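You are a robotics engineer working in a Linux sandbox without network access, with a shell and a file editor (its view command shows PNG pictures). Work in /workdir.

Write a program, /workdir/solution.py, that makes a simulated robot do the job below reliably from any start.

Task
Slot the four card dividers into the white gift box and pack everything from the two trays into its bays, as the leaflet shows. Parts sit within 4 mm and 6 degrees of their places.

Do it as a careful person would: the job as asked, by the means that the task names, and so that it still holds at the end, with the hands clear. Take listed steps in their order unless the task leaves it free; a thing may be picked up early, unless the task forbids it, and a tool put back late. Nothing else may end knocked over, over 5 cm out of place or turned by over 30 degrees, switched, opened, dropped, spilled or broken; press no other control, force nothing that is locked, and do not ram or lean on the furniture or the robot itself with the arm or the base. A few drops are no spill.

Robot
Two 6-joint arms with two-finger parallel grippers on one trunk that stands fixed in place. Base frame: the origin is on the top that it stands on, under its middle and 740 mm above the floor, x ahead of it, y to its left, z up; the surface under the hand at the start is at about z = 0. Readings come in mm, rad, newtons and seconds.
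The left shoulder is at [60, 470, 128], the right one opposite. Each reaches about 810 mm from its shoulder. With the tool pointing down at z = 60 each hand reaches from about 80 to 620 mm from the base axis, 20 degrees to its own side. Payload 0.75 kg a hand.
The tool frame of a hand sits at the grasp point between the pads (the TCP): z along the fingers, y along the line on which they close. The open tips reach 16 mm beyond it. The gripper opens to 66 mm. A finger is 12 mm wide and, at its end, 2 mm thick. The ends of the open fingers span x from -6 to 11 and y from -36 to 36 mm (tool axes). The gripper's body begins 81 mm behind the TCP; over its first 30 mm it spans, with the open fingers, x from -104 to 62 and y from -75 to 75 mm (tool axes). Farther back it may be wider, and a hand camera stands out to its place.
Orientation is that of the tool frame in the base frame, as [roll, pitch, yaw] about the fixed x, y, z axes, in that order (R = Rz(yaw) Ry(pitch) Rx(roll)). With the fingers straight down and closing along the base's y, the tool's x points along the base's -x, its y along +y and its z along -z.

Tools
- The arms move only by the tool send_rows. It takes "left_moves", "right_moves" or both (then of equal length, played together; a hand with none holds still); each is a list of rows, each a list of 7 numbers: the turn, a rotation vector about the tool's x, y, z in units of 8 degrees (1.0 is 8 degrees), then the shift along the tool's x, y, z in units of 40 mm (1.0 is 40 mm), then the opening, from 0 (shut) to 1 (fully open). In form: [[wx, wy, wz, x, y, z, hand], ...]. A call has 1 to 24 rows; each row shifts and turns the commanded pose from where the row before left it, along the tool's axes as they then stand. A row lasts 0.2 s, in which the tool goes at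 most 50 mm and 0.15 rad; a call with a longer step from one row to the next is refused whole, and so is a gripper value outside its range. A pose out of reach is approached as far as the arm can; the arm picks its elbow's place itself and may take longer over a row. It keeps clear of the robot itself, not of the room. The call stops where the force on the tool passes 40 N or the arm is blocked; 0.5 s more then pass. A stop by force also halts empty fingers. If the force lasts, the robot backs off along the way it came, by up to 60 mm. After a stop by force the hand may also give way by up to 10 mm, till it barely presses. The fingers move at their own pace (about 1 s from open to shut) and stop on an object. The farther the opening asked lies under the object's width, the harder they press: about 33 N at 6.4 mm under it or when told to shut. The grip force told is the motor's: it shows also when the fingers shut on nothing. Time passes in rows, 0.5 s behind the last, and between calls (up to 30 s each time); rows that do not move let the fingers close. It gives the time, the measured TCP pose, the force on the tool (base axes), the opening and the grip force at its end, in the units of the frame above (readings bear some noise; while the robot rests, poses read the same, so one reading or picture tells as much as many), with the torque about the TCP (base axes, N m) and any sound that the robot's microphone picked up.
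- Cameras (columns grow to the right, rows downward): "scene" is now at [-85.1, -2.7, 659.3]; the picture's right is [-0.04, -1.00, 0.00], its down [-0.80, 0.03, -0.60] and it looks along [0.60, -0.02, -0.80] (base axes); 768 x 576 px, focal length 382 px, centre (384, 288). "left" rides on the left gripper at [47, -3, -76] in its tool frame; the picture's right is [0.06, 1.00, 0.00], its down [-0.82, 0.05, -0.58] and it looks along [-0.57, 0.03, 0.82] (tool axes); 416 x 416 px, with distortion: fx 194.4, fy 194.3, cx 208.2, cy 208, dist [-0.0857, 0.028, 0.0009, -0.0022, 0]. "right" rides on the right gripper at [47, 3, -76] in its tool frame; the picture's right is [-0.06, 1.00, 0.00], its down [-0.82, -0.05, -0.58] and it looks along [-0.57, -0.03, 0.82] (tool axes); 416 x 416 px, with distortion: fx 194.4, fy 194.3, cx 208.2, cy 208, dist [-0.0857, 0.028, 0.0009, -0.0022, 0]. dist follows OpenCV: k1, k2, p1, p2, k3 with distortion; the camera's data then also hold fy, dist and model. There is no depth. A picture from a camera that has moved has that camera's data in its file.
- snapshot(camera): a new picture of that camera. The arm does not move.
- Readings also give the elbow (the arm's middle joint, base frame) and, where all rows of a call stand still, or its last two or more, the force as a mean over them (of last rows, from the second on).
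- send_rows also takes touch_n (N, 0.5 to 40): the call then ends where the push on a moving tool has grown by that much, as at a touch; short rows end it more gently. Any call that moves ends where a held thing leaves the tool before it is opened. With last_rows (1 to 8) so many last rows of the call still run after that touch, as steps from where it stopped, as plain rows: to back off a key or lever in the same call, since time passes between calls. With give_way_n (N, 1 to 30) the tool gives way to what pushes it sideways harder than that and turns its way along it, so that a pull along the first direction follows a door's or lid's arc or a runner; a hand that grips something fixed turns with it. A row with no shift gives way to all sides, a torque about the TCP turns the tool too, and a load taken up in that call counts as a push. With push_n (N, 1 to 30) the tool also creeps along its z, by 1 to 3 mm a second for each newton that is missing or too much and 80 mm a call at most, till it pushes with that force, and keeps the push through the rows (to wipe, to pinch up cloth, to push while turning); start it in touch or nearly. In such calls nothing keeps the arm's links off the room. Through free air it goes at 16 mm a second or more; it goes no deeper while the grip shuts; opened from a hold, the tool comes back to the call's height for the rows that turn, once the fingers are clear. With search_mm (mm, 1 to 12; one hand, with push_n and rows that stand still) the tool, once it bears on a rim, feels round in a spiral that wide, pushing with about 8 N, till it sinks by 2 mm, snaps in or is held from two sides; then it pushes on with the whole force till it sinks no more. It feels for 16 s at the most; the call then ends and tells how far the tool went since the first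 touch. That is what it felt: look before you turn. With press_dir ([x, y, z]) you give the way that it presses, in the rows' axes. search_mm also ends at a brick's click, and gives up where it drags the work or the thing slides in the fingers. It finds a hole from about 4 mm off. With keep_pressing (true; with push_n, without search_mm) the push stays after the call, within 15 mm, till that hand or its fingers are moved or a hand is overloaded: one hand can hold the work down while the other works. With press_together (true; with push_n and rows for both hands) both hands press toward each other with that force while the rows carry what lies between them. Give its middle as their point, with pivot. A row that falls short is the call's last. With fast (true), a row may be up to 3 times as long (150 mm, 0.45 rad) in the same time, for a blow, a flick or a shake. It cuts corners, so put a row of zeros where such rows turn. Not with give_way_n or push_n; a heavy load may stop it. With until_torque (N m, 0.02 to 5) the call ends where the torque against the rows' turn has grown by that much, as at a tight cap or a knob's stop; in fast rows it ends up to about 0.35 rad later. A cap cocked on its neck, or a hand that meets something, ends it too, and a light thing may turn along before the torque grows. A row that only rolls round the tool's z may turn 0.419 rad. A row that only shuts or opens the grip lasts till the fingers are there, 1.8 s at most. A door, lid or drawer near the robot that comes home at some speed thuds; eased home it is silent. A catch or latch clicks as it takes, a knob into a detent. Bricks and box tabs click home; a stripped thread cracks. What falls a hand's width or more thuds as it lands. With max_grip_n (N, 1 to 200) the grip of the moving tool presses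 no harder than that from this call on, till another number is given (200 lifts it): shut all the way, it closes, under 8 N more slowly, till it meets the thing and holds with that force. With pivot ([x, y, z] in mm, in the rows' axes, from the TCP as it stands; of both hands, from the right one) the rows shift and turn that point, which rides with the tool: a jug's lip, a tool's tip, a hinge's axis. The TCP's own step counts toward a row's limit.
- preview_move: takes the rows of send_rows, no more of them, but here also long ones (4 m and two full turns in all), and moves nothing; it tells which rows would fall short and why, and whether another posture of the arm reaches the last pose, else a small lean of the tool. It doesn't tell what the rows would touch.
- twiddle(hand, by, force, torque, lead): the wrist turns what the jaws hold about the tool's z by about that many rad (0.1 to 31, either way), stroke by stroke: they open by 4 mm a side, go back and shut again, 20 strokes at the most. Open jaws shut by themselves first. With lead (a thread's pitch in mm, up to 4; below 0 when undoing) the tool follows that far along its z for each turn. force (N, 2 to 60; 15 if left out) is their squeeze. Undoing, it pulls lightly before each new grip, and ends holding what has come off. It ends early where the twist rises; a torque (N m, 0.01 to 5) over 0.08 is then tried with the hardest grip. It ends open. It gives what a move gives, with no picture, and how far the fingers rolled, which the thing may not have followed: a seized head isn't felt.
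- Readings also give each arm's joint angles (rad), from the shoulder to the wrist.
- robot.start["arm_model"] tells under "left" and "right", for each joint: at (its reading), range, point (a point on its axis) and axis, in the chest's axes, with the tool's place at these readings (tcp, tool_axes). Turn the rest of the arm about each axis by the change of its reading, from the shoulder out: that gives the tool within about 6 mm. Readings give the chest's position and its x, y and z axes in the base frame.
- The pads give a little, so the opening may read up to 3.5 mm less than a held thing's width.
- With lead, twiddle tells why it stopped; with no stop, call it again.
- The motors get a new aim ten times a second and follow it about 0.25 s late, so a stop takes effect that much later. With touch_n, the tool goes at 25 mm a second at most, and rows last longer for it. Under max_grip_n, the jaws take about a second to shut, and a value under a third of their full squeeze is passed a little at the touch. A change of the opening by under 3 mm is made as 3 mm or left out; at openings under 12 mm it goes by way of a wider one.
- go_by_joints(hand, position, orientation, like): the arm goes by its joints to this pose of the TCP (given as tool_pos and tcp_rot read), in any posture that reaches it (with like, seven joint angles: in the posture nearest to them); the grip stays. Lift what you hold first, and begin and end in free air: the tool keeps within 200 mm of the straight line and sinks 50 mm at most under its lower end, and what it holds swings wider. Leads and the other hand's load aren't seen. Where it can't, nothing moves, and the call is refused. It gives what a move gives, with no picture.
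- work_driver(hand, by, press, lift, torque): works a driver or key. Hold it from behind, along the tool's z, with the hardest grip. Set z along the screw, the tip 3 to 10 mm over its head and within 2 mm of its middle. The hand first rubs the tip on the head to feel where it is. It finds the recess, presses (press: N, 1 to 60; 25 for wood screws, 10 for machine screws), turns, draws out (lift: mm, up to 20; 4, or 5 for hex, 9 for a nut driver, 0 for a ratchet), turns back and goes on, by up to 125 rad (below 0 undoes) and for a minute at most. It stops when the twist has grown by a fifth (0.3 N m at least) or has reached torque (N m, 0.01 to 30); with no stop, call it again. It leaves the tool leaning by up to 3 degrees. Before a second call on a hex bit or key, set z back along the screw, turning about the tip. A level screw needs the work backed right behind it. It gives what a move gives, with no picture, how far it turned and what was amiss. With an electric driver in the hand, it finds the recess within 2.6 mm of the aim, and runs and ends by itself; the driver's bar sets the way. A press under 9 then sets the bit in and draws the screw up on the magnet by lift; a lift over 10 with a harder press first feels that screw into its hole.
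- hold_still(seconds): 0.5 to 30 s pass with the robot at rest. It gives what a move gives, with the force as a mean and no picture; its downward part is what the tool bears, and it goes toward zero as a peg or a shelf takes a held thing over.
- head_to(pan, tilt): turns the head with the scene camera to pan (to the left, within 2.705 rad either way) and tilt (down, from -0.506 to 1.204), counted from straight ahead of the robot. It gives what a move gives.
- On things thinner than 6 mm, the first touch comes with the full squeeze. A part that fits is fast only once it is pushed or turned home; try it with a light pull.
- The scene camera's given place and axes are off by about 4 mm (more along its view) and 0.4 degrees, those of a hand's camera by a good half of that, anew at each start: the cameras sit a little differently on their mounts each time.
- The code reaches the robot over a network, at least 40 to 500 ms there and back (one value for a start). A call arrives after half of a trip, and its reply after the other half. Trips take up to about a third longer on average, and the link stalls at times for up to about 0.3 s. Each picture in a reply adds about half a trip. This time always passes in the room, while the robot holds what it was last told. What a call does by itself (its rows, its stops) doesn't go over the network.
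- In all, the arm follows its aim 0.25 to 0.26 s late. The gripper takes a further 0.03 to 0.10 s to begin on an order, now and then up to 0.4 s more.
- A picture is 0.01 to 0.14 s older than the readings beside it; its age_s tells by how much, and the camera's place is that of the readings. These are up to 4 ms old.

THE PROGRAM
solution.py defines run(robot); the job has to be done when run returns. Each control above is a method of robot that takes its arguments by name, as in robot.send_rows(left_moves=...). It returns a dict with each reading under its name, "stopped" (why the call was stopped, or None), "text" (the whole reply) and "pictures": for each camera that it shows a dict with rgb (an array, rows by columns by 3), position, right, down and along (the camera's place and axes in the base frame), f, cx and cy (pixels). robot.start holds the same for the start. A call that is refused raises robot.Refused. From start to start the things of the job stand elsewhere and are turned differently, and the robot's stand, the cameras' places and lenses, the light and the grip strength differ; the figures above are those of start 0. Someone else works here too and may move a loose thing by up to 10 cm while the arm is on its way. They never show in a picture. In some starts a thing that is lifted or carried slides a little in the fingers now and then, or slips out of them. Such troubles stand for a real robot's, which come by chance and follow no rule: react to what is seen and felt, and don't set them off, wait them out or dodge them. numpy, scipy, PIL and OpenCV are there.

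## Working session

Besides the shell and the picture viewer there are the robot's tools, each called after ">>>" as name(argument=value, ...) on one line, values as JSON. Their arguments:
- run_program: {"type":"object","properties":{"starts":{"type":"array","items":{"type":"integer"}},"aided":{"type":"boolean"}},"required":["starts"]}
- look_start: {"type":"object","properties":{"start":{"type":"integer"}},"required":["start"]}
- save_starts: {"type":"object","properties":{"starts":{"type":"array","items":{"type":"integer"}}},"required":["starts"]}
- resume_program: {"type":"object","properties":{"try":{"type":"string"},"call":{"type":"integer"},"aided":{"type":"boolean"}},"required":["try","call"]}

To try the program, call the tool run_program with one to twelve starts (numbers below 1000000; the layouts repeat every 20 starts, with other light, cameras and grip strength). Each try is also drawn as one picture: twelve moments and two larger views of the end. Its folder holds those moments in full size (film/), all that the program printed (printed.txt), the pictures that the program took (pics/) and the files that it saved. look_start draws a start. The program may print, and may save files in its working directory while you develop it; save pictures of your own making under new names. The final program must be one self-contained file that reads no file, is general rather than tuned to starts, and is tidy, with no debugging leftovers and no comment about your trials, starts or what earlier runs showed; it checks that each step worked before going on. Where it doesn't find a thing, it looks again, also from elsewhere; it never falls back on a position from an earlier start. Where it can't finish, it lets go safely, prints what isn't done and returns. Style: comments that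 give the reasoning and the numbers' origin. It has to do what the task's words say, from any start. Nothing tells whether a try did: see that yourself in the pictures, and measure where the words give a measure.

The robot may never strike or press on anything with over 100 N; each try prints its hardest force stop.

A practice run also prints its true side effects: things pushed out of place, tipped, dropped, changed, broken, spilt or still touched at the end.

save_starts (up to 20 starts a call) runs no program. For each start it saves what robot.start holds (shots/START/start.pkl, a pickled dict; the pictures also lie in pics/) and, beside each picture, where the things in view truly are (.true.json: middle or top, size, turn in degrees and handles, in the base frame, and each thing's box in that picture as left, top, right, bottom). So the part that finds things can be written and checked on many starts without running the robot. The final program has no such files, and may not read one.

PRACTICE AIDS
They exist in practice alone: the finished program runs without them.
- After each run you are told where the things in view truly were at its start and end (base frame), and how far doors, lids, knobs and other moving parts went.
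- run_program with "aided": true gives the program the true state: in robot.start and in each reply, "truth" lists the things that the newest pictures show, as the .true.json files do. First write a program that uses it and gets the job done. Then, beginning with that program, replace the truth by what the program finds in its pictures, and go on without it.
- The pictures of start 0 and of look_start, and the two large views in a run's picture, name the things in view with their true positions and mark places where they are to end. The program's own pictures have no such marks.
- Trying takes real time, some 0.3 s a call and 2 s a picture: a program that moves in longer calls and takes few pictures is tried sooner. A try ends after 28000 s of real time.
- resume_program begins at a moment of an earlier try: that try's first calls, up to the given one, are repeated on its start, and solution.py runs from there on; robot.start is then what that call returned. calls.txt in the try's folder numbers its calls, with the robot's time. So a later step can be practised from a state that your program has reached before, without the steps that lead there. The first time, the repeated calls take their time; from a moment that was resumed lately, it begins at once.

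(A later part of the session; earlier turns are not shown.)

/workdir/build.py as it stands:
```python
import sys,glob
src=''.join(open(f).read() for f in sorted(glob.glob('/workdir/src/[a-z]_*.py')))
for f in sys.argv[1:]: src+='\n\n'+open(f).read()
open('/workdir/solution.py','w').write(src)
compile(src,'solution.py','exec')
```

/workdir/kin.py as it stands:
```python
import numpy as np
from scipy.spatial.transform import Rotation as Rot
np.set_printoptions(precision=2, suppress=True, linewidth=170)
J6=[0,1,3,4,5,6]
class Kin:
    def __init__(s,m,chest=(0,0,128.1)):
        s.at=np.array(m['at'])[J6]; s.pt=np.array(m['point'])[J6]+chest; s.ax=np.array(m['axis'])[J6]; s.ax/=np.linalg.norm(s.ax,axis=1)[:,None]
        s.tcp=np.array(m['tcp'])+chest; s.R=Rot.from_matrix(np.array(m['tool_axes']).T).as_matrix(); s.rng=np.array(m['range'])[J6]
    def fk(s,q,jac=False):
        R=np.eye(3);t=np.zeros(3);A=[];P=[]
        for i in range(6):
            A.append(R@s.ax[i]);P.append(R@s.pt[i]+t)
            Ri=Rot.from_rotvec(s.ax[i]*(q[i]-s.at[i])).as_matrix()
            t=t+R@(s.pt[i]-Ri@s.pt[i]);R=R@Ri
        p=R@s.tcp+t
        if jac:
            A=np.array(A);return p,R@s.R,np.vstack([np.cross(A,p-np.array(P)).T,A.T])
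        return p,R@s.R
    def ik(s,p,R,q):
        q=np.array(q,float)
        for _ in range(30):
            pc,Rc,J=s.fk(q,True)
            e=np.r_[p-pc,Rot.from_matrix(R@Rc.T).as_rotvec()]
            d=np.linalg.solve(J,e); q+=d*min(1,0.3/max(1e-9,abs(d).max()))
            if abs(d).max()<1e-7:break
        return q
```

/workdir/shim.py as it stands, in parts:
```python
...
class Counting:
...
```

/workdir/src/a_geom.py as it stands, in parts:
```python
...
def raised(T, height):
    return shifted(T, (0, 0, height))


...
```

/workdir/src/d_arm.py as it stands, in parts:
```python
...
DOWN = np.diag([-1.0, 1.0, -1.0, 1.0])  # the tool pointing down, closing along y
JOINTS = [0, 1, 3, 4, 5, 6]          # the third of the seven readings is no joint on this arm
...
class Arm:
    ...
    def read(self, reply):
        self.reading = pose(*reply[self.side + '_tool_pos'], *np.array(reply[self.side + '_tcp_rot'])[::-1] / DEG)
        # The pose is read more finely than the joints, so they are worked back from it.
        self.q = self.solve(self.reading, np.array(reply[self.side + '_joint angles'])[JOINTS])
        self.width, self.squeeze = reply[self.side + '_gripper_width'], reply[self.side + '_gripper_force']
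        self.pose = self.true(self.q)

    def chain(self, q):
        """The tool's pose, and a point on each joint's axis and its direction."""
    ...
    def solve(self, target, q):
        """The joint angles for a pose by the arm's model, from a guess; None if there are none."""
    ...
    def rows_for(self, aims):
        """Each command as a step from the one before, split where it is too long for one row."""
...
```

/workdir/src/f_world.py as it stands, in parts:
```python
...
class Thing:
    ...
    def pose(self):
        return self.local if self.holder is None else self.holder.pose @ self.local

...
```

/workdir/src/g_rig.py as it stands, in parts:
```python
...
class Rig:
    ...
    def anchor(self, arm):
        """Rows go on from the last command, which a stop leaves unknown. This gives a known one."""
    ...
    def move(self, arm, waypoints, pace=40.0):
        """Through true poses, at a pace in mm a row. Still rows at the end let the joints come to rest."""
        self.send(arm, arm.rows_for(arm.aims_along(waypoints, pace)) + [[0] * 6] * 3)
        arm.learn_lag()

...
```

>>> run_program(starts=[2,5])

```text
start 2: the program ran to its end; ended at 530 s after 314 calls; force stops 0; side effects: none; picture: runs/010_start2/film.png
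truly, at the start (base frame, mm): white gift box middle [323.0, -42.0, 31.0], turned -90.0 degrees; short divider middle [433.0, 265.0, 22.0], turned -87.0 degrees; short divider middle [401.0, 263.0, 22.0], turned -87.0 degrees; short divider middle [369.0, 261.0, 22.0], turned -87.0 degrees; long divider middle [465.0, 266.0, 22.0], turned -87.0 degrees; bottle insert middle [255.0, 168.0, 19.0], turned -87.0 degrees; gift bottle middle [252.0, -422.0, 46.0], turned -91.0 degrees; gift bottle middle [251.0, -482.0, 46.0], turned -91.0 degrees; spare battery middle [272.0, 365.0, 36.0], turned -87.0 degrees; travel charger middle [313.0, 251.0, 16.0], turned -87.0 degrees; cream gift tube middle [425.0, -272.0, 18.0], turned -91.0 degrees; spare battery middle [275.0, 307.0, 36.0], turned -87.0 degrees; travel charger middle [249.0, 248.0, 16.0], turned -87.0 degrees; cream gift tube middle [424.0, -336.0, 18.0], turned -91.0 degrees; coiled cable middle [321.0, 171.0, 13.0], turned 3.0 degrees; tea carton middle [323.0, -453.0, 19.0], turned -1.0 degrees
truly, at the end (base frame, mm): white gift box middle [323.0, -54.0, 31.0], turned -86.0 degrees; short divider middle [433.0, 265.0, 22.0], turned -87.0 degrees; short divider middle [401.0, 263.0, 22.0], turned -87.0 degrees; short divider middle [369.0, 261.0, 22.0], turned -87.0 degrees; long divider middle [465.0, 266.0, 22.0], turned -87.0 degrees; bottle insert middle [255.0, 168.0, 19.0], turned -87.0 degrees; gift bottle middle [252.0, -422.0, 46.0], turned -91.0 degrees; gift bottle middle [251.0, -482.0, 46.0], turned -91.0 degrees; spare battery middle [272.0, 365.0, 36.0], turned -87.0 degrees; travel charger middle [313.0, 251.0, 16.0], turned -87.0 degrees; cream gift tube middle [425.0, -272.0,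 18.0], turned -91.0 degrees; spare battery middle [275.0, 307.0, 36.0], turned -87.0 degrees; travel charger middle [249.0, 248.0, 16.0], turned -87.0 degrees; cream gift tube middle [424.0, -336.0, 18.0], turned -91.0 degrees; coiled cable middle [321.0, 171.0, 13.0], turned 3.0 degrees; tea carton middle [323.0, -453.0, 19.0], turned -1.0 degrees

start 5: the program ran to its end; ended at 529 s after 312 calls; force stops 0; side effects: none; picture: runs/010_start5/film.png
truly, at the start (base frame, mm): white gift box middle [335.0, -43.0, 31.0], turned -89.0 degrees; short divider middle [438.0, 262.0, 22.0], turned -91.0 degrees; short divider middle [406.0, 263.0, 22.0], turned -91.0 degrees; short divider middle [374.0, 263.0, 22.0], turned -91.0 degrees; long divider middle [471.0, 262.0, 22.0], turned -91.0 degrees; bottle insert middle [255.0, 177.0, 19.0], turned -91.0 degrees; gift bottle middle [250.0, -381.0, 46.0], turned -93.0 degrees; gift bottle middle [246.0, -441.0, 46.0], turned -93.0 degrees; spare battery middle [284.0, 372.0, 36.0], turned -91.0 degrees; travel charger middle [318.0, 256.0, 16.0], turned -91.0 degrees; cream gift tube middle [429.0, -239.0, 18.0], turned -93.0 degrees; spare battery middle [283.0, 314.0, 36.0], turned -91.0 degrees; travel charger middle [254.0, 257.0, 16.0], turned -91.0 degrees; cream gift tube middle [425.0, -303.0, 18.0], turned -93.0 degrees; coiled cable middle [321.0, 176.0, 13.0], turned -1.0 degrees; tea carton middle [320.0, -416.0, 19.0], turned -3.0 degrees
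truly, at the end (base frame, mm): white gift box middle [345.0, -49.0, 31.0], turned -88.0 degrees; short divider middle [438.0, 262.0, 22.0], turned -91.0 degrees; short divider middle [406.0, 263.0, 22.0], turned -91.0 degrees; short divider middle [374.0, 263.0, 22.0], turned -91.0 degrees; long divider middle [471.0, 262.0, 22.0], turned -91.0 degrees; bottle insert middle [255.0, 177.0, 19.0], turned -91.0 degrees; gift bottle middle [250.0, -381.0, 46.0], turned -93.0 degrees; gift bottle middle [246.0, -441.0, 46.0], turned -93.0 degrees; spare battery middle [284.0, 372.0, 36.0], turned -91.0 degrees; travel charger middle [318.0, 256.0, 16.0], turned -91.0 degrees; cream gift tube middle [429.0, -239.0, 18.0], turned -93.0 degrees; spare battery middle [283.0, 314.0, 36.0], turned -91.0 degrees; travel charger middle [254.0, 257.0, 16.0], turned -91.0 degrees; cream gift tube middle [425.0, -303.0, 18.0], turned -93.0 degrees; coiled cable middle [321.0, 176.0, 13.0], turned -1.0 degrees; tea carton middle [320.0, -416.0, 19.0], turned -3.0 degrees
```

```bash
cd /workdir; ls runs/010_start2 | head -12; du -sh runs/010_start2; grep -v "look" runs/010_start2/log.txt | cut -c1-190; grep look runs/010_start2/log.txt | head -24 | cut -c1-110; grep PROF runs/010_start5/log.txt | cut -c1-70
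```

```text
calls.txt
film
film.png
log.txt
look000.npz
look001.npz
look002.npz
look003.npz
look004.npz
look005.npz
look006.npz
look007.npz
46M	runs/010_start2
[32 73s] missing []
[32 73s] left [ 0.15  0.48  0.19 -1.6  -1.99  1.69] [-9.62 -0.32 -1.18 -0.   -0.01 -0.    1.79 -0.19  1.76 -0.   -0.   -0.  ]
[32 73s] right [ 0.28  0.71 -0.12 -0.55 -1.12  1.37] [-4.38  1.75 -0.83  0.   -0.01  0.    1.13 -0.51  0.   -0.   -0.   -0.  ]
[45 96s] PROFILE side -1 h 2.5 thick 0.89 w 19.5 box moved [-4.08  1.09  0.01 -0.01  0.03  0.95] miss [ 0.08  0.61 -0.53  0.12 -0.04 -0.  ]
[58 117s] PROFILE side 1 h 5.8 thick 2.23 w 19.2 box moved [ 3.9   0.51  0.02  0.04 -0.04 -2.37] miss [ 1.24  0.99  2.73 -0.3   0.26  0.17]
[71 138s] PROFILE side -1 h 6.7 thick 1.51 w 19.0 box moved [-3.88 -0.9  -0.   -0.   -0.01  1.41] miss [ 0.35  1.8  -0.31 -0.16 -0.29 -0.19]
[84 159s] PROFILE side 1 h 6.9 thick 3.05 w 18.8 box moved [ 2.39  1.14  0.    0.02 -0.03 -1.64] miss [-0.91  1.17 -0.15 -0.21 -0.06  0.07]
[97 180s] PROFILE side -1 h 12.9 thick 4.77 w 19.5 box moved [-3.45 -2.42  0.01  0.01  0.01  1.35] miss [ 0.2   0.16  0.9   0.    0.06 -0.18]
[110 201s] PROFILE side 1 h 11.0 thick 4.61 w 19.0 box moved [ 3.26  1.95  0.01  0.02 -0.03 -1.23] miss [-1.11 -0.3  -1.01  0.15 -0.33 -0.05]
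[123 222s] PROFILE side -1 h 19.7 thick 6.26 w 19.5 box moved [-6.39  0.79  0.    0.01  0.03  2.9 ] miss [ 0.67  4.    1.71 -0.49  0.4   0.11]
[136 242s] PROFILE side 1 h 18.1 thick 3.66 w 19.5 box moved [ 1.14  0.66 -0.    0.   -0.01 -1.6 ] miss [-0.1  -1.57  0.1   0.26  0.15 -0.13]
[149 263s] PROFILE side -1 h 27.1 thick 10.50 w 19.5 box moved [-2.38  1.65  0.01  0.02  0.04  3.44] miss [ 0.37 -0.82  1.04  0.12  0.19  0.14]
[161 282s] PROFILE side 1 h 26.3 thick 7.51 w 19.5 box moved [ 0.13 -3.81 -0.    0.    0.    0.45] miss [-0.1  -0.65  0.32  0.19 -0.12  0.29]
[174 303s] PROFILE side -1 h 37.4 thick 13.40 w 19.5 box moved [-1.25 -0.86  0.01  0.03  0.02  0.34] miss [ 0.33  0.35  1.4  -0.31  0.07  0.19]
[187 323s] PROFILE side 1 h 36.0 thick 12.42 w 19.5 box moved [ 1.33  2.84 -0.01 -0.01 -0.01 -1.77] miss [ 0.66 -0.9   0.03 -0.18  0.05 -0.03]
[198 341s] PROFILE side -1 h 44.6 thick 16.12 w 19.5 box moved [ 0.07 -1.06 -0.01 -0.01 -0.01  0.75] miss [-0.35  0.67 -1.42 -0.01 -0.21 -0.16]
[211 361s] PROFILE side 1 h 48.1 thick 16.14 w 19.5 box moved [-0.11  3.17  0.01  0.04 -0.05 -2.58] miss [ 0.88  0.02  2.06 -0.19  0.16  0.17]
[226 386s] XPROFILE tool x 1 h 4.3 thick 8.41 box moved [-3.21 -3.13  0.03 -0.02  0.   -0.09] miss [-0.18 -0.45  1.24 -0.26  0.22 -0.01]
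[239 407s] XPROFILE tool x -1 h 2.9 thick 4.52 box moved [ 3.95 -4.73  0.   -0.01  0.    1.58] miss [ 0.34  0.05 -0.09  0.01  0.02 -0.03]
[249 424s] XPROFILE tool x 1 h 11.9 thick 11.57 box moved [-3.19 -2.24 -0.    0.   -0.02  0.18] miss [-0.17  0.61 -0.01 -0.06 -0.1   0.08]
[261 444s] XPROFILE tool x -1 h 12.1 thick 8.01 box moved [ 5.4   0.14  0.   -0.    0.01  0.18] miss [-0.61 -0.16  0.06  0.15 -0.31 -0.13]
[274 465s] XPROFILE tool x 1 h 24.8 thick 13.16 box moved [-1.34 -7.1   0.01 -0.01  0.05  0.85] miss [ 0.48  0.01  0.73 -0.09 -0.14  0.15]
[287 486s] XPROFILE tool x -1 h 24.6 thick 11.99 box moved [ 5.47  1.    0.01 -0.01 -0.01  0.75] miss [-1.02 -1.3   0.58  0.14  0.07  0.15]
[300 506s] XPROFILE tool x 1 h 41.3 thick 19.10 box moved [-0.49  0.84  0.   -0.   -0.01 -0.24] miss [-0.53 -1.9   1.35  0.26  0.04  0.14]
[312 526s] XPROFILE tool x -1 h 40.6 thick 18.57 box moved [ 5.8  -0.78  0.   -0.    0.    0.42] miss [-0.25  0.16  0.58 -0.13  0.11  0.04]
[5 10s] look 0 scene n 741 fit 0.81 innov 9.9 0.64 
[5 10s] look 1 scene n 1830 fit 0.84 innov 0.6 0.01 
[7 18s] look 2 left n 1214 fit 0.79 innov 7.3 2.57 
[9 22s] look 3 left n 1244 fit 0.73 innov 3.2 0.56 batte:0.44 cable:0.42
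[11 28s] look 4 left n 1605 fit 0.81 innov 1.4 0.36 cable:0.43
[13 32s] look 5 left n 840 fit 0.77 innov 0.6 0.19 
[15 36s] look 6 left n 796 fit 0.72 innov 0.9 0.18 
[17 39s] look 7 left n 742 fit 0.76 innov 0.8 0.21 
[20 48s] look 8 right n 1077 fit 0.87 innov 7.2 1.72 
[22 52s] look 9 right n 1032 fit 0.84 innov 1.7 0.17 
[24 57s] look 10 right n 1398 fit 0.80 innov 2.0 0.16 
[26 61s] look 11 right n 739 fit 0.77 innov 2.3 0.15 
[28 65s] look 12 right n 730 fit 0.75 innov 0.7 0.11 
[30 68s] look 13 right n 774 fit 0.77 innov 0.6 0.23 
[32 73s] look 14 scene n 1834 fit 0.81 innov 1.2 0.08 
[40 88s] look 15 right n 402 fit 0.69 innov 1.4 0.26 
[45 96s] look 16 right n 453 fit 0.67 innov 0.3 0.21 
[52 108s] look 17 right n 524 fit 0.66 innov 2.6 0.24 box:0.45
[58 117s] look 18 right n 531 fit 0.63 innov 0.8 0.04 box:0.46
[65 129s] look 19 right n 418 fit 0.64 innov 1.8 0.29 box:0.49
[71 138s] look 20 right n 463 fit 0.69 innov 0.2 0.12 
[78 150s] look 21 right n 458 fit 0.53 innov 0.8 0.09 box:0.20
[84 159s] look 22 right n 519 fit 0.64 innov 0.2 0.07 box:0.47
[91 171s] look 23 right n 394 fit 0.63 innov 2.1 0.33 box:0.45
[46 98s] PROFILE side -1 h 2.0 thick 0.56 w 20.2 box moved [-3.2   2.0
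[59 118s] PROFILE side 1 h 1.5 thick 1.24 w 19.8 box moved [ 4.11  2.1
[71 138s] PROFILE side -1 h 9.9 thick 1.65 w 20.5 box moved [-5.48  0.
[82 156s] PROFILE side 1 h 9.8 thick 2.29 w 20.5 box moved [ 3.47  2.6
[95 177s] PROFILE side -1 h 10.9 thick 4.24 w 20.2 box moved [-2.76 -3
[107 197s] PROFILE side 1 h 12.1 thick 5.37 w 19.5 box moved [ 3.17  1
[120 217s] PROFILE side -1 h 19.3 thick 4.53 w 20.2 box moved [-4.69  
[133 238s] PROFILE side 1 h 24.1 thick 4.70 w 20.4 box moved [ 0.39  1
[146 259s] PROFILE side -1 h 28.1 thick 6.64 w 20.4 box moved [-0.78 -
[159 280s] PROFILE side 1 h 26.5 thick 9.75 w 20.5 box moved [ 1.48 -0
[172 300s] PROFILE side -1 h 35.6 thick 13.25 w 20.5 box moved [-1.18 
[185 321s] PROFILE side 1 h 35.0 thick 13.41 w 20.5 box moved [ 1.92  
[198 342s] PROFILE side -1 h 47.5 thick 17.47 w 20.5 box moved [-1.71 
[211 362s] PROFILE side 1 h 46.0 thick 16.11 w 20.3 box moved [ 1.44  
[225 385s] XPROFILE tool x 1 h 3.4 thick 4.33 box moved [ 0.28  4.25  
[238 407s] XPROFILE tool x -1 h 4.7 thick 5.45 box moved [ 5.04 -0.31 
[251 428s] XPROFILE tool x 1 h 12.3 thick 9.56 box moved [-2.4  -2.51 
[263 448s] XPROFILE tool x -1 h 11.6 thick 8.13 box moved [ 5.13 -4.24
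[276 469s] XPROFILE tool x 1 h 25.4 thick 12.00 box moved [ 1.04  2.31
[289 490s] XPROFILE tool x -1 h 24.1 thick 10.11 box moved [ 3.6   0.5
[300 508s] XPROFILE tool x 1 h 40.2 thick 18.72 box moved [-0.47 -0.89
[310 524s] XPROFILE tool x -1 h 39.9 thick 12.21 box moved [ 0.1   0.1
```

```bash
cd /workdir && cat an3.py; sed -n 80,110p runs/008_start7/solution.py; python3 - <<'E'
import pickle
d=pickle.load(open('/workdir/fric.pkl','rb'));print(type(d),len(d));x=d[0] if isinstance(d,list) else list(d.items())[0];print(str(x)[:600])
E
```

```text
import pickle,sys
from kin import *
def getq(K,r,side):
    q=np.array(r[side+'_joint angles'])[J6]
    return K.ik(np.array(r[side+'_tool_pos']),Rot.from_euler('xyz',r[side+'_tcp_rot']).as_matrix(),q),q
D={}
for s in (0,7):
    am,log=pickle.load(open(f'runs/008_start{s}/log.pkl','rb'))
    for side in ('left','right'):
        K=Kin(am[side]); prev=None; rows=[]; cr=[]; dj=[]
        for e in log:
            q,qj=getq(K,e['r'],side); qc=e['path'][side][-1]; dj.append(q-qj)
            if prev is not None: rows.append((e['mode'],prev*1000,np.array(e['path'][side])*1000,q*1000))
            prev=q
            if 'r2' in e: prev=getq(K,e['r2'],side)[0]; cr.append(np.r_[e['mode'],(prev-q)*1000,np.array(e['r2'][side+'_tool_pos'])-e['r'][side+'_tool_pos']])
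        D[s,side]=rows; cr=np.array(cr)
        print(s,side,'ik-joint sd',np.std(dj,0)*1000)
        for m in (0,2,4): print('   creep rms mode',m,np.sqrt((cr[cr[:,0]==m,1:]**2).mean(0)))
        print('   dither: qc-q mean',np.mean([r[2][-1]-r[3] for r in rows if r[0]==4],0),'sd',np.std([r[2][-1]-r[3] for r in rows if r[0]==4],0))
pickle.dump(D,open('fric.pkl','wb'))
import cv2
W=np.full((4*260,6*300,3),255,np.uint8)
for k,key in enumerate(D):
    for j in range(6):
        sc=(5,1.6,2.4,2.8,2.8,2.8)[j]; o=np.array([j*300+150,k*260+130])
        for g in range(-100,101,10):
            if abs(g*sc)<148: cv2.line(W,(int(o[0]+g*sc),o[1]-125),(int(o[0]+g*sc),o[1]+125),(225,225,225) if g else (0,0,0))
            if abs(g*sc*1.5)<125: cv2.line(W,(o[0]-145,int(o[1]-g*sc*1.5)),(o[0]+145,int(o[1]-g*sc*1.5)),(225,225,225) if g else (0,0,0))
        for m,q0,P,q in D[key]:
            if m in (0,1,2,5):
                x=(P[-1][j]-q0[j])*sc; y=(P[-1][j]-q[j])*sc*1.5
                if abs(x)<148 and abs(y)<128: cv2.circle(W,(int(o[0]+x),int(o[1]-y)),2,{0:(0,0,255),1:(0,0,255),2:(0,160,0),5:(255,0,0)}[m],-1)
cv2.imwrite('v/a.png',W)
            elif mode==4: P=[tgt+0.8*amp*k for k in (1.0,-0.9,0.8,-0.7,0.6,-0.5,0.4,-0.3,0.2,0)]
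            else: P=[A.q+(tgt-A.q)*k/4 for k in (1,2,3,4)]
            rows[A.side+'_moves']=[r for q in P for r in A.rows(*A.K.fk(q),1.0,n=1)]; path[A.side]=P; A.q=tgt
        r=robot.send_rows(fast=False,**rows) if max(np.linalg.norm(x[3:6]) for v in rows.values() for x in v)<1.24 and max(np.linalg.norm(x[:3]) for v in rows.values() for x in v)<1.06 else robot.send_rows(fast=True,**rows)
        e=dict(mode=mode,path=path,r={k:v for k,v in r.items() if k not in('pictures','text')})
        if i%5==0: e['r2']={k:v for k,v in robot.hold_still(seconds=1.5).items() if k not in('pictures','text')}
        log.append(e)
    pickle.dump((robot.start['arm_model'],log),open('log.pkl','wb'))

    pics=[]
    def snap(A,tag,cams=None):
        r=robot.hold_still(seconds=1.0)
        pics.append(dict(side=A.side,tag=tag,r={k:v for k,v in r.items() if k not in('pictures','text')},pic=robot.snapshot(camera=A.side)['pictures'][A.side]))
    def go(A,p,R,g=None):
        assert np.linalg.norm(np.array(p)-R[:,2]*200-[60,470*(1 if A is L else -1),128])<588,(p,)
        A.move(p,R,g)
    bx,by=(377,-21) if robot.start['left_tool_pos'][0]>319 and robot.start['left_tool_pos'][0]<321 else (340,-36)
    for A,O,sg in ((L,Rr,1),(Rr,L,-1)):
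        go(O,[250,-330*sg,200],DOWN)
        go(A,[bx-40,by+50*sg,130],Rz(-90*sg)@DOWN); go(A,[bx-20,by+30*sg,105],Rz(-90*sg)@Ry(-5)@DOWN)
        for g in (1,0.75,0.55,0.4,0.25,0.1,0):
            A.move(A.p,g=g,n=4); snap(A,'finger')
        A.move(A.p+[0,30*sg,40],g=1)
    go(Rr,[250,-330,200],DOWN)
    go(L,[290,125,170],Rz(-90)@Ry(-45)@DOWN)
    for yaw,g in ((0,1),(90,1),(90,0.4),(45,0.4),(-90,0.4)):
        go(Rr,[290,-80,150],Rz(yaw)@DOWN,g); go(Rr,[290,-5,150],Rz(yaw)@DOWN,g); snap(L,'other'); go(Rr,[290,-80,150],Rr.R)
    go(Rr,[250,-330,200],DOWN,1); go(L,[250,330,200],DOWN)
    pics.append(dict(side='scene',tag='scene',pic=robot.snapshot(camera='scene')['pictures']['scene']))
    for A,sg in ((L,1),(Rr,-1)):
        for i in range(26):
<class 'dict'> 4
((0, 'left'), [(0, array([ 848.23538974,  238.70140114, 1656.00522115,  136.21969392,
       1141.00766116,  802.4999689 ]), array([[ 854.02275761,  249.93089115, 1645.88292259,  134.40443813,
        1130.36508533,  798.48187353]]), array([ 849.23008397,  251.3448444 , 1656.81245332,  136.6597338 ,
       1128.8103184 ,  797.50888481])), (0, array([ 849.23008397,  251.3448444 , 1656.81245332,  136.6597338 ,
       1128.8103184 ,  797.50888481]), array([[ 848.38951018,  269.1084943 , 1645.88292259,  134.40443813,
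        1130.36508533,  808.15752668]]), array([ 849.19084978,  270.63502263, 165
```

```bash
cd /workdir && cat > an4.py <<'E'
import pickle,numpy as np,cv2
D=pickle.load(open('fric.pkl','rb'))
W=np.full((2*300,6*230,3),255,np.uint8)
for k,key in enumerate([(0,'left'),(7,'right')]):
    for j in range(6):
        sc=(6,1.6,2.4,2.8,2.8,2.8)[j]; o=np.array([j*230+115,k*300+150])
        for g in range(-100,101,10):
            if abs(g*sc)<113: cv2.line(W,(int(o[0]+g*sc),o[1]-145),(int(o[0]+g*sc),o[1]+145),(225,225,225) if g else (0,0,0))
            if abs(g*sc*2)<145: cv2.line(W,(o[0]-112,int(o[1]-g*sc*2)),(o[0]+112,int(o[1]-g*sc*2)),(225,225,225) if g else (0,0,0))
        for m,q0,P,q in D[key]:
            if m in (0,1,2,5):
                x=(P[-1][j]-q0[j])*sc; y=(P[-1][j]-q[j])*sc*2
                if abs(x)<113 and abs(y)<148: cv2.circle(W,(int(o[0]+x),int(o[1]-y)),2,{0:(0,0,255),1:(0,0,255),2:(0,160,0),5:(255,0,0)}[m],-1)
cv2.imwrite('v/a.png',W)
E
rm -f v/a.png; python3 an4.py
```

```text
(no output)
```

View /workdir/v/a.png

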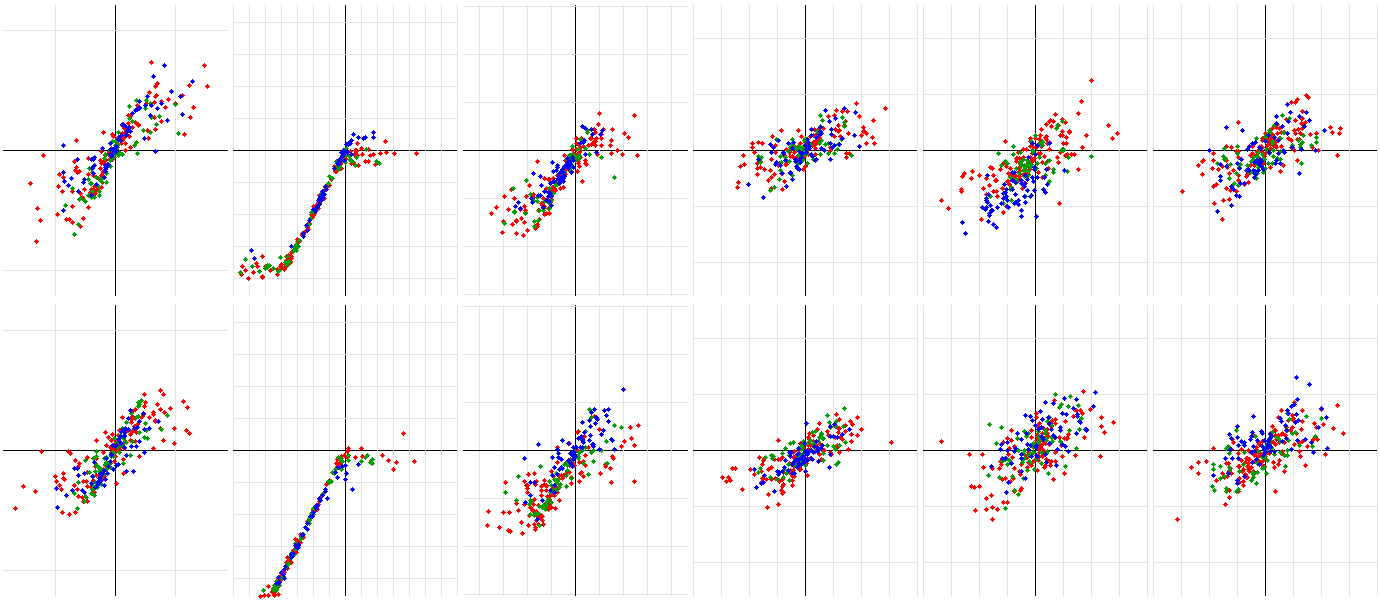

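```bash
cd /workdir && cat > an5.py <<'E'
import pickle,numpy as np,cv2
from kin import *
D=pickle.load(open('fric.pkl','rb'))
np.set_printoptions(precision=2,suppress=True,linewidth=200)
from scipy.optimize import least_squares
for key in [(0,'left'),(7,'right')]:
    R=[r for r in D[key] if r[0] in(0,1,2,5)]
    x=np.array([r[2][-1]-r[1] for r in R]);y=np.array([r[2][-1]-r[3] for r in R]);res=[]
    for j in range(6):
        p=least_squares(lambda p:np.clip(x[:,j],p[0],p[1])-y[:,j],[(-4,-40,-10,-4,-5,-5)[j],(4,0,4,4,5,5)[j]]).x
        res.append(y[:,j]-np.clip(x[:,j],*p));inside=(x[:,j]>p[0]*.6+p[1]*.4-1)&(x[:,j]<p[0]*.4+p[1]*.6+1)
        dq=(x-y)[inside,j]
        print(key,j,p,'res sd %.2f'%res[-1].std(),'ac1 %.2f'%np.corrcoef(res[-1][1:],res[-1][:-1])[0,1],'mid dq',np.sort(dq)[::max(1,len(dq)//14)])
    print(np.corrcoef(res))
    for r in D[key][140:150]: print(r[2][-1]-r[1],r[3]-r[1])
am,log=pickle.load(open('runs/008_start0/log.pkl','rb'))
for e in log[140:146]:
    print(e['r']['t'],e['r']['left_joint angles'],e['r']['left_tool_pos'],e['r']['left_tcp_rot'])
    if 'r2' in e: print('   ',e['r2']['t'],e['r2']['left_joint angles'],e['r2']['left_tool_pos'],e['r2']['left_tcp_rot'])
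E
python3 an5.py
```

```text
(0, 'left') 0 [-3.15  3.5 ] res sd 1.31 ac1 0.16 mid dq [-1.66 -0.84 -0.77 -0.57 -0.43 -0.3  -0.15 -0.1  -0.03  0.14  0.18  0.23  0.44  0.53  0.83  1.36]
(0, 'left') 1 [-36.77  -0.82] res sd 1.60 ac1 0.26 mid dq [-1.81 -1.17 -1.03 -0.85 -0.63 -0.35  0.07  0.19  0.28  0.43  0.5   0.59  0.75  0.88  1.32]
(0, 'left') 2 [-11.82   1.22] res sd 2.39 ac1 0.17 mid dq [-4.02 -1.94 -1.52 -1.29 -0.84 -0.8  -0.62 -0.5  -0.27  0.    0.05  0.15  0.23  0.38  0.46  0.65  1.04  2.03]
(0, 'left') 3 [-1.87  2.58] res sd 2.19 ac1 0.02 mid dq [-1.85 -1.06 -0.88 -0.66 -0.49 -0.31  0.06  0.13  0.3   0.45  0.59  0.81  0.92  1.05  1.44  1.86  3.41]
(0, 'left') 4 [-6.96  0.25] res sd 3.36 ac1 0.35 mid dq [-4.06 -2.59 -2.19 -1.01 -0.43  0.06  0.25  0.45  0.69  0.99  1.23  1.53  2.1   2.57  4.65  6.02  7.09]
(0, 'left') 5 [-3.39  2.48] res sd 2.73 ac1 -0.02 mid dq [-2.78 -2.63 -2.19 -1.87 -1.69 -1.48 -1.34 -0.28 -0.14  0.05  0.43  0.53  0.61  0.75  0.76  0.93  1.57  1.82  3.39]
[[ 1.   -0.02  0.05 -0.39 -0.07  0.41]
 [-0.02  1.   -0.2   0.05  0.01 -0.08]
 [ 0.05 -0.2   1.   -0.02 -0.51 -0.02]
 [-0.39  0.05 -0.02  1.    0.06 -0.39]
 [-0.07  0.01 -0.51  0.06  1.    0.08]
 [ 0.41 -0.08 -0.02 -0.39  0.08  1.  ]]
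[  5.87 -21.7   -2.12   0.02  -2.79  -2.46] [ 1.98  0.01  0.35  0.09 -0.2  -2.08]
[  3.57 -31.98  -2.47  -0.07  -6.55   5.54] [ 2.91 -0.16 -0.17 -1.76 -1.25  3.55]
[ 0.67 -3.63 -6.25  5.55 -5.3  12.55] [ 0.17 -0.26  0.14  6.3  -4.87 11.48]
[ -5.07  -3.37 -15.67  -4.61  11.92   1.07] [-0.89  1.73 -5.04 -6.48 13.21 -1.58]
[ -4.18  -5.09 -10.63  12.89  -1.29   2.65] [-0.4  -1.42  1.62 10.95  1.61  1.49]
[ -3.77  -3.67 -16.85  -4.58   5.15   0.57] [-1.89 -0.65 -1.95 -0.04  3.99  0.43]
[  5.18 -22.39   1.69  -9.04  -9.73   0.72] [ 1.07  0.77  3.4  -3.84 -7.23 -2.01]
[ 5.89 -3.79 -1.72 -5.2  -7.71  2.73] [ 4.45  0.25  1.98 -5.67 -6.84  1.22]
[  4.71 -28.18  -2.45   5.16  -0.87   1.51] [ 3.08  0.07 -0.33  2.18 -0.81  2.2 ]
[  6.93 -31.    -2.12  14.22  -4.36  -0.68] [ 4.85 -0.5   1.36 10.03 -2.52  0.8 ]
(7, 'right') 0 [-2.63  2.18] res sd 1.19 ac1 0.24 mid dq [-3.09 -1.31 -0.78 -0.52 -0.35 -0.29 -0.21 -0.07  0.01  0.14  0.19  0.28  0.32  0.59  0.8   1.56]
(7, 'right') 1 [-50.38  -3.41] res sd 1.87 ac1 0.05 mid dq [-3.22 -1.14 -1.01 -0.67 -0.51 -0.14  0.06  0.09  0.25  0.45  0.51  0.56  0.88  1.1   1.52]
(7, 'right') 2 [-11.17   1.52] res sd 3.37 ac1 0.21 mid dq [-7.29 -5.41 -3.64 -1.83 -1.34 -1.14 -0.75 -0.37 -0.28 -0.01  0.59  0.91  1.17  1.23  1.98  4.26]
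(7, 'right') 3 [-3.73  1.67] res sd 2.05 ac1 -0.02 mid dq [-4.34 -1.97 -1.81 -1.48 -0.91 -0.69 -0.4  -0.3   0.09  0.34  0.56  0.67  0.99  1.3   1.69  2.03]
(7, 'right') 4 [-2.7   3.33] res sd 3.45 ac1 0.06 mid dq [-6.12 -4.98 -4.15 -2.33 -1.72 -1.39 -1.16 -1.02 -0.61 -0.31 -0.14 -0.09  0.07  1.48  1.64  2.15  2.86  4.77]
(7, 'right') 5 [-2.46  2.93] res sd 2.96 ac1 0.11 mid dq [-4.49 -2.54 -1.55 -0.3  -0.2   0.04  0.1   0.16  0.37  0.47  0.52  0.56  0.64  0.76  1.06  1.45  1.57  2.15  2.69  2.92]
[[ 1.    0.03  0.04 -0.24 -0.05  0.32]
 [ 0.03  1.   -0.33  0.04  0.14 -0.13]
 [ 0.04 -0.33  1.   -0.08 -0.42  0.25]
 [-0.24  0.04 -0.08  1.    0.09 -0.4 ]
 [-0.05  0.14 -0.42  0.09  1.    0.03]
 [ 0.32 -0.13  0.25 -0.4   0.03  1.  ]]
[ -0.41 -26.03 -12.01   6.22   1.08  -9.09] [ 0.01  0.35 -1.16  4.15 -1.29 -5.26]
[ -3.6   -6.6   -9.88   6.55   2.37 -18.36] [ -1.42   0.81  -2.49   8.42   4.71 -15.76]
[  4.12  14.31  -8.37 -12.01 -11.92  -2.6 ] [  2.63  16.08   0.18 -11.1  -15.99  -0.17]
[ 1.5  -8.5  -8.55  6.48  4.07 10.81] [0.92 1.34 0.09 7.19 2.45 7.74]
[-0.95 -9.84 -8.53 -0.71 -3.96  8.06] [ 0.16  0.47 -2.42  0.56  1.15  4.53]
[ -4.68 -10.31  -6.22  -1.27  -8.98  12.47] [-0.69 -0.54  1.03 -1.94 -7.13 11.61]
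[  2.51 -36.7   -7.25  13.68  -1.27   2.31] [ 2.95 -0.33 -0.73  9.55 -0.06  1.78]
[  5.28 -62.34  -6.52  10.02 -12.8    0.52] [  3.64 -11.72   1.23   9.31  -7.9    0.73]
[ -2.02 -41.57  -1.45   3.74   7.19   3.23] [-0.19 -1.72  4.39  3.42 -2.75  4.11]
[ -6.73 -42.82 -12.14   9.27   1.62  -0.88] [-3.07 -0.25  0.3   5.17 -0.61  2.35]
184.4 [0.831, 0.288, 0.0, 1.705, 0.087, 1.114, 0.827] [334.4, 147.1, 77.0] [-3.063, -0.035, -3.108]
    186.6 [0.831, 0.288, 0.0, 1.705, 0.087, 1.114, 0.827] [334.4, 147.1, 77.0] [-3.063, -0.035, -3.108]
188.0 [0.833, 0.288, 0.0, 1.705, 0.087, 1.114, 0.826] [333.7, 146.6, 76.9] [-3.063, -0.035, -3.112]
189.4 [0.834, 0.288, 0.0, 1.705, 0.086, 1.112, 0.827] [333.2, 145.8, 77.0] [-3.063, -0.033, -3.112]
190.8 [0.834, 0.288, 0.0, 1.705, 0.093, 1.108, 0.84] [333.0, 144.3, 77.2] [-3.056, -0.035, -3.098]
192.3 [0.834, 0.288, 0.0, 1.702, 0.086, 1.119, 0.84] [333.3, 146.1, 77.7] [-3.067, -0.037, -3.102]
193.7 [0.833, 0.288, 0.0, 1.702, 0.096, 1.122, 0.84] [331.5, 145.4, 78.0] [-3.062, -0.046, -3.096]
    195.8 [0.833, 0.288, 0.0, 1.702, 0.096, 1.122, 0.84] [331.5, 145.4, 78.0] [-3.062, -0.046, -3.096]
```

```bash
cd /workdir && cat > an6.py <<'E'
import pickle,numpy as np,cv2
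from kin import *
from scipy.optimize import least_squares
np.set_printoptions(precision=2,suppress=True,linewidth=200)
W=np.full((2*300,6*230,3),255,np.uint8)
for k,(s,side) in enumerate(((0,'left'),(7,'right'))):
    am,log=pickle.load(open(f'runs/008_start{s}/log.pkl','rb'));K=Kin(am[side])
    Q=np.array([np.array(e['r'][side+'_joint angles'])[J6] for e in log]);C=np.array([e['path'][side][-1] for e in log]);M=np.array([e['mode'] for e in log])
    E=[]
    for e,q in zip(log,Q):
        p,R=K.fk(q);E.append(np.r_[e['r'][side+'_tool_pos']-p,1000*Rot.from_matrix(Rot.from_euler('xyz',e['r'][side+'_tcp_rot']).as_matrix()@R.T).as_rotvec()])
    E=np.array(E);print('pose - fk(joints): mean',E.mean(0),'sd',E.std(0),'ac1',[round(np.corrcoef(E[1:,i],E[:-1,i])[0,1],2) for i in range(6)])
    x=(C[1:]-Q[:-1])*1000;y=(C[1:]-Q[1:])*1000;m=np.isin(M[1:],(0,1,2,5));res=[]
    for j in range(6):
        p=least_squares(lambda p:np.clip(x[m,j],p[0],p[1])-y[m,j],[(-4,-40,-10,-4,-5,-5)[j],(4,0,4,4,5,5)[j]]).x
        r=y[m,j]-np.clip(x[m,j],*p);res.append(r);inside=(x[:,j]>p[0]*.7+p[1]*.3-.5)&(x[:,j]<p[0]*.3+p[1]*.7+.5)&m
        print(j,p,'res %.2f'%r.std(),'mid dq',np.unique(np.round((x-y)[inside,j]),return_counts=True))
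        sc=(6,1.6,2.4,2.8,2.8,2.8)[j]; o=np.array([j*230+115,k*300+150])
        for g in range(-100,101,10):
            if abs(g*sc)<113: cv2.line(W,(int(o[0]+g*sc),o[1]-145),(int(o[0]+g*sc),o[1]+145),(225,225,225) if g else (0,0,0))
            if abs(g*sc*2)<145: cv2.line(W,(o[0]-112,int(o[1]-g*sc*2)),(o[0]+112,int(o[1]-g*sc*2)),(225,225,225) if g else (0,0,0))
        for a,b,mm in zip(x[m,j]*sc,y[m,j]*sc*2,M[1:][m]):
            if abs(a)<113 and abs(b)<148: cv2.circle(W,(int(o[0]+a),int(o[1]-b)),2,{0:(0,0,255),1:(0,0,255),2:(0,160,0),5:(255,0,0)}[mm],-1)
    print(np.corrcoef(res))
cv2.imwrite('v/a.png',W)
E
rm -f v/a.png; python3 an6.py
```

```text
pose - fk(joints): mean [-0.05  0.03 -0.13  0.12  0.03 -0.02] sd [0.28 0.25 0.31 1.03 0.89 0.98] ac1 [np.float64(0.18), np.float64(0.12), np.float64(0.33), np.float64(0.18), np.float64(0.2), np.float64(0.19)]
0 [-2.86  3.5 ] res 1.35 mid dq (array([-2., -1.,  0.,  1.,  2.]), array([ 2,  4, 73,  4,  5]))
1 [-36.8   -0.78] res 1.65 mid dq (array([-2.,  0.,  1.,  2.]), array([ 2, 61,  1,  3]))
2 [-11.42   1.73] res 2.31 mid dq (array([-4., -3., -2., -1.,  0.,  2.]), array([ 2,  1,  5,  2, 55,  4]))
3 [-2.01  2.63] res 2.21 mid dq (array([-2., -1.,  0.,  1.,  2.,  3.]), array([ 2,  3, 29,  2,  4,  3]))
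4 [-7.07 -0.08] res 3.31 mid dq (array([-4., -3., -2., -1.,  0.,  1.,  2.,  3.,  4.,  5.,  6.,  7.]), array([ 2,  1,  6,  3, 26,  2,  8,  2,  3,  2,  1,  1]))
5 [-3.32  2.58] res 2.63 mid dq (array([-4., -3., -2., -1.,  0.,  1.,  2.,  3.,  4.]), array([ 2,  1,  6,  1, 26,  2,  3,  1,  1]))
[[ 1.   -0.04  0.1  -0.34 -0.06  0.35]
 [-0.04  1.   -0.12 -0.   -0.07 -0.07]
 [ 0.1  -0.12  1.   -0.07 -0.45 -0.01]
 [-0.34 -0.   -0.07  1.    0.07 -0.33]
 [-0.06 -0.07 -0.45  0.07  1.    0.05]
 [ 0.35 -0.07 -0.01 -0.33  0.05  1.  ]]
pose - fk(joints): mean [-0.   -0.04 -0.15 -0.02 -0.   -0.13] sd [0.28 0.27 0.37 0.99 0.99 0.98] ac1 [np.float64(0.22), np.float64(0.1), np.float64(0.44), np.float64(0.3), np.float64(0.27), np.float64(0.07)]
0 [-2.71  2.07] res 1.28 mid dq (array([-2., -1.,  0.,  1.,  2.,  4.]), array([ 5,  1, 63,  1,  5,  1]))
1 [-50.71  -3.24] res 1.96 mid dq (array([-4., -1.,  0.,  2.]), array([ 1,  2, 86,  5]))
2 [-10.9   2.4] res 3.27 mid dq (array([-7., -6., -5., -3., -2., -1.,  0.,  1.,  2.,  3.,  4.,  5.]), array([ 3,  1,  4,  1,  5,  1, 31,  1,  3,  2,  1,  1]))
3 [-3.7   1.78] res 2.18 mid dq (array([-4., -3., -2., -1.,  0.,  1.,  2.,  3.,  4.]), array([ 1,  1,  5,  5, 29,  4, 15,  1,  1]))
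4 [-3.42  2.89] res 3.39 mid dq (array([-7., -6., -5., -4., -3., -2., -1.,  0.,  1.,  2.,  4.,  5.]), array([ 1,  3,  2,  5,  3,  2,  4, 13,  2,  8,  1,  1]))
5 [-2.3  3.3] res 2.96 mid dq (array([-3., -2., -1.,  0.,  1.,  2.,  3.,  4.,  5.]), array([ 1,  2,  1, 22,  3,  7,  1,  3,  1]))
[[ 1.    0.12  0.04 -0.26 -0.09  0.31]
 [ 0.12  1.   -0.24 -0.05  0.09 -0.09]
 [ 0.04 -0.24  1.   -0.05 -0.4   0.26]
 [-0.26 -0.05 -0.05  1.    0.14 -0.35]
 [-0.09  0.09 -0.4   0.14  1.    0.  ]
 [ 0.31 -0.09  0.26 -0.35  0.    1.  ]]
```

```bash
cd /workdir && cat > x3.py <<'E'
def run(robot):
    rig=Rig(Counting(robot));L=[]
    for a in rig.arms: rig.anchor(a)
    P={'left':pose(330,130,125,0,-10)@DOWN,'right':pose(330,-130,125,0,-10)@DOWN}
    for a in rig.arms: rig.move(a,[raised(P[a.side],30),P[a.side]])
    base={a.side:a.aim.copy() for a in rig.arms}
    def go(tag,f,still=2):
        rows={a.side+'_moves':[[*map(float,r),1.0] for r in a.rows_for(f(a))+[[0]*6]*still] for a in rig.arms}
        r=robot.send_rows(**rows);rig.read(r)
        L.append((tag,{a.side:(a.aim.copy(),a.q.copy(),np.array(r[a.side+'_joint angles'])[JOINTS],a.reading.copy()) for a in rig.arms}))
    for i in range(6): go('zero',lambda a:[a.aim])
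    for j in range(6):
        amp=(1,4,2,2,2,2)[j]/1000
        for k in list(range(1,11))+list(range(9,-16 if j==1 else -11,-1))+list(range(-14 if j==1 else -9,1)):
            go('j%d'%j,lambda a:[base[a.side]+np.eye(6)[j]*k*amp])
    for i in range(8):
        for z in (20,0):
            go('cyc%d'%z,lambda a:[a.solve(raised(a.chain(base[a.side])[0],z),a.q)])
    for i in range(8):
        for z in (20,0):
            go('slow%d'%z,lambda a:[a.solve(raised(a.chain(base[a.side])[0],(20-z)+(2*z-20)*k/10),a.q) for k in range(1,11)])
    for z in list(range(2,41,2))+list(range(38,-1,-2)):
        go('z',lambda a:[a.solve(raised(a.chain(base[a.side])[0],z),a.q)])
    pickle.dump(L,open('ramp.pkl','wb'))
E
python3 build.py shim.py x3.py
```

```text
(no output)
```

>>> run_program(starts=[2])

```text
start 2: the program ran to its end; ended at 470 s after 332 calls; force stops 0; side effects: none; picture: runs/011_start2/film.png
truly, at the start (base frame, mm): white gift box middle [323.0, -42.0, 31.0], turned -90.0 degrees; short divider middle [433.0, 265.0, 22.0], turned -87.0 degrees; short divider middle [401.0, 263.0, 22.0], turned -87.0 degrees; short divider middle [369.0, 261.0, 22.0], turned -87.0 degrees; long divider middle [465.0, 266.0, 22.0], turned -87.0 degrees; bottle insert middle [255.0, 168.0, 19.0], turned -87.0 degrees; gift bottle middle [252.0, -422.0, 46.0], turned -91.0 degrees; gift bottle middle [251.0, -482.0, 46.0], turned -91.0 degrees; spare battery middle [272.0, 365.0, 36.0], turned -87.0 degrees; travel charger middle [313.0, 251.0, 16.0], turned -87.0 degrees; cream gift tube middle [425.0, -272.0, 18.0], turned -91.0 degrees; spare battery middle [275.0, 307.0, 36.0], turned -87.0 degrees; travel charger middle [249.0,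 248.0, 16.0], turned -87.0 degrees; cream gift tube middle [424.0, -336.0, 18.0], turned -91.0 degrees; coiled cable middle [321.0, 171.0, 13.0], turned 3.0 degrees; tea carton middle [323.0, -453.0, 19.0], turned -1.0 degrees
truly, at the end (base frame, mm): white gift box middle [323.0, -42.0, 31.0], turned -90.0 degrees; short divider middle [433.0, 265.0, 22.0], turned -87.0 degrees; short divider middle [401.0, 263.0, 22.0], turned -87.0 degrees; short divider middle [369.0, 261.0, 22.0], turned -87.0 degrees; long divider middle [465.0, 266.0, 22.0], turned -87.0 degrees; bottle insert middle [255.0, 168.0, 19.0], turned -87.0 degrees; gift bottle middle [252.0, -422.0, 46.0], turned -91.0 degrees; gift bottle middle [251.0, -482.0, 46.0], turned -91.0 degrees; spare battery middle [272.0, 365.0, 36.0], turned -87.0 degrees; travel charger middle [313.0, 251.0, 16.0], turned -87.0 degrees; cream gift tube middle [425.0, -272.0, 18.0], turned -91.0 degrees; spare battery middle [275.0, 307.0, 36.0], turned -87.0 degrees; travel charger middle [249.0, 248.0, 16.0], turned -87.0 degrees; cream gift tube middle [424.0, -336.0, 18.0], turned -91.0 degrees; coiled cable middle [321.0, 171.0, 13.0], turned 3.0 degrees; tea carton middle [323.0, -453.0, 19.0], turned -1.0 degrees
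```

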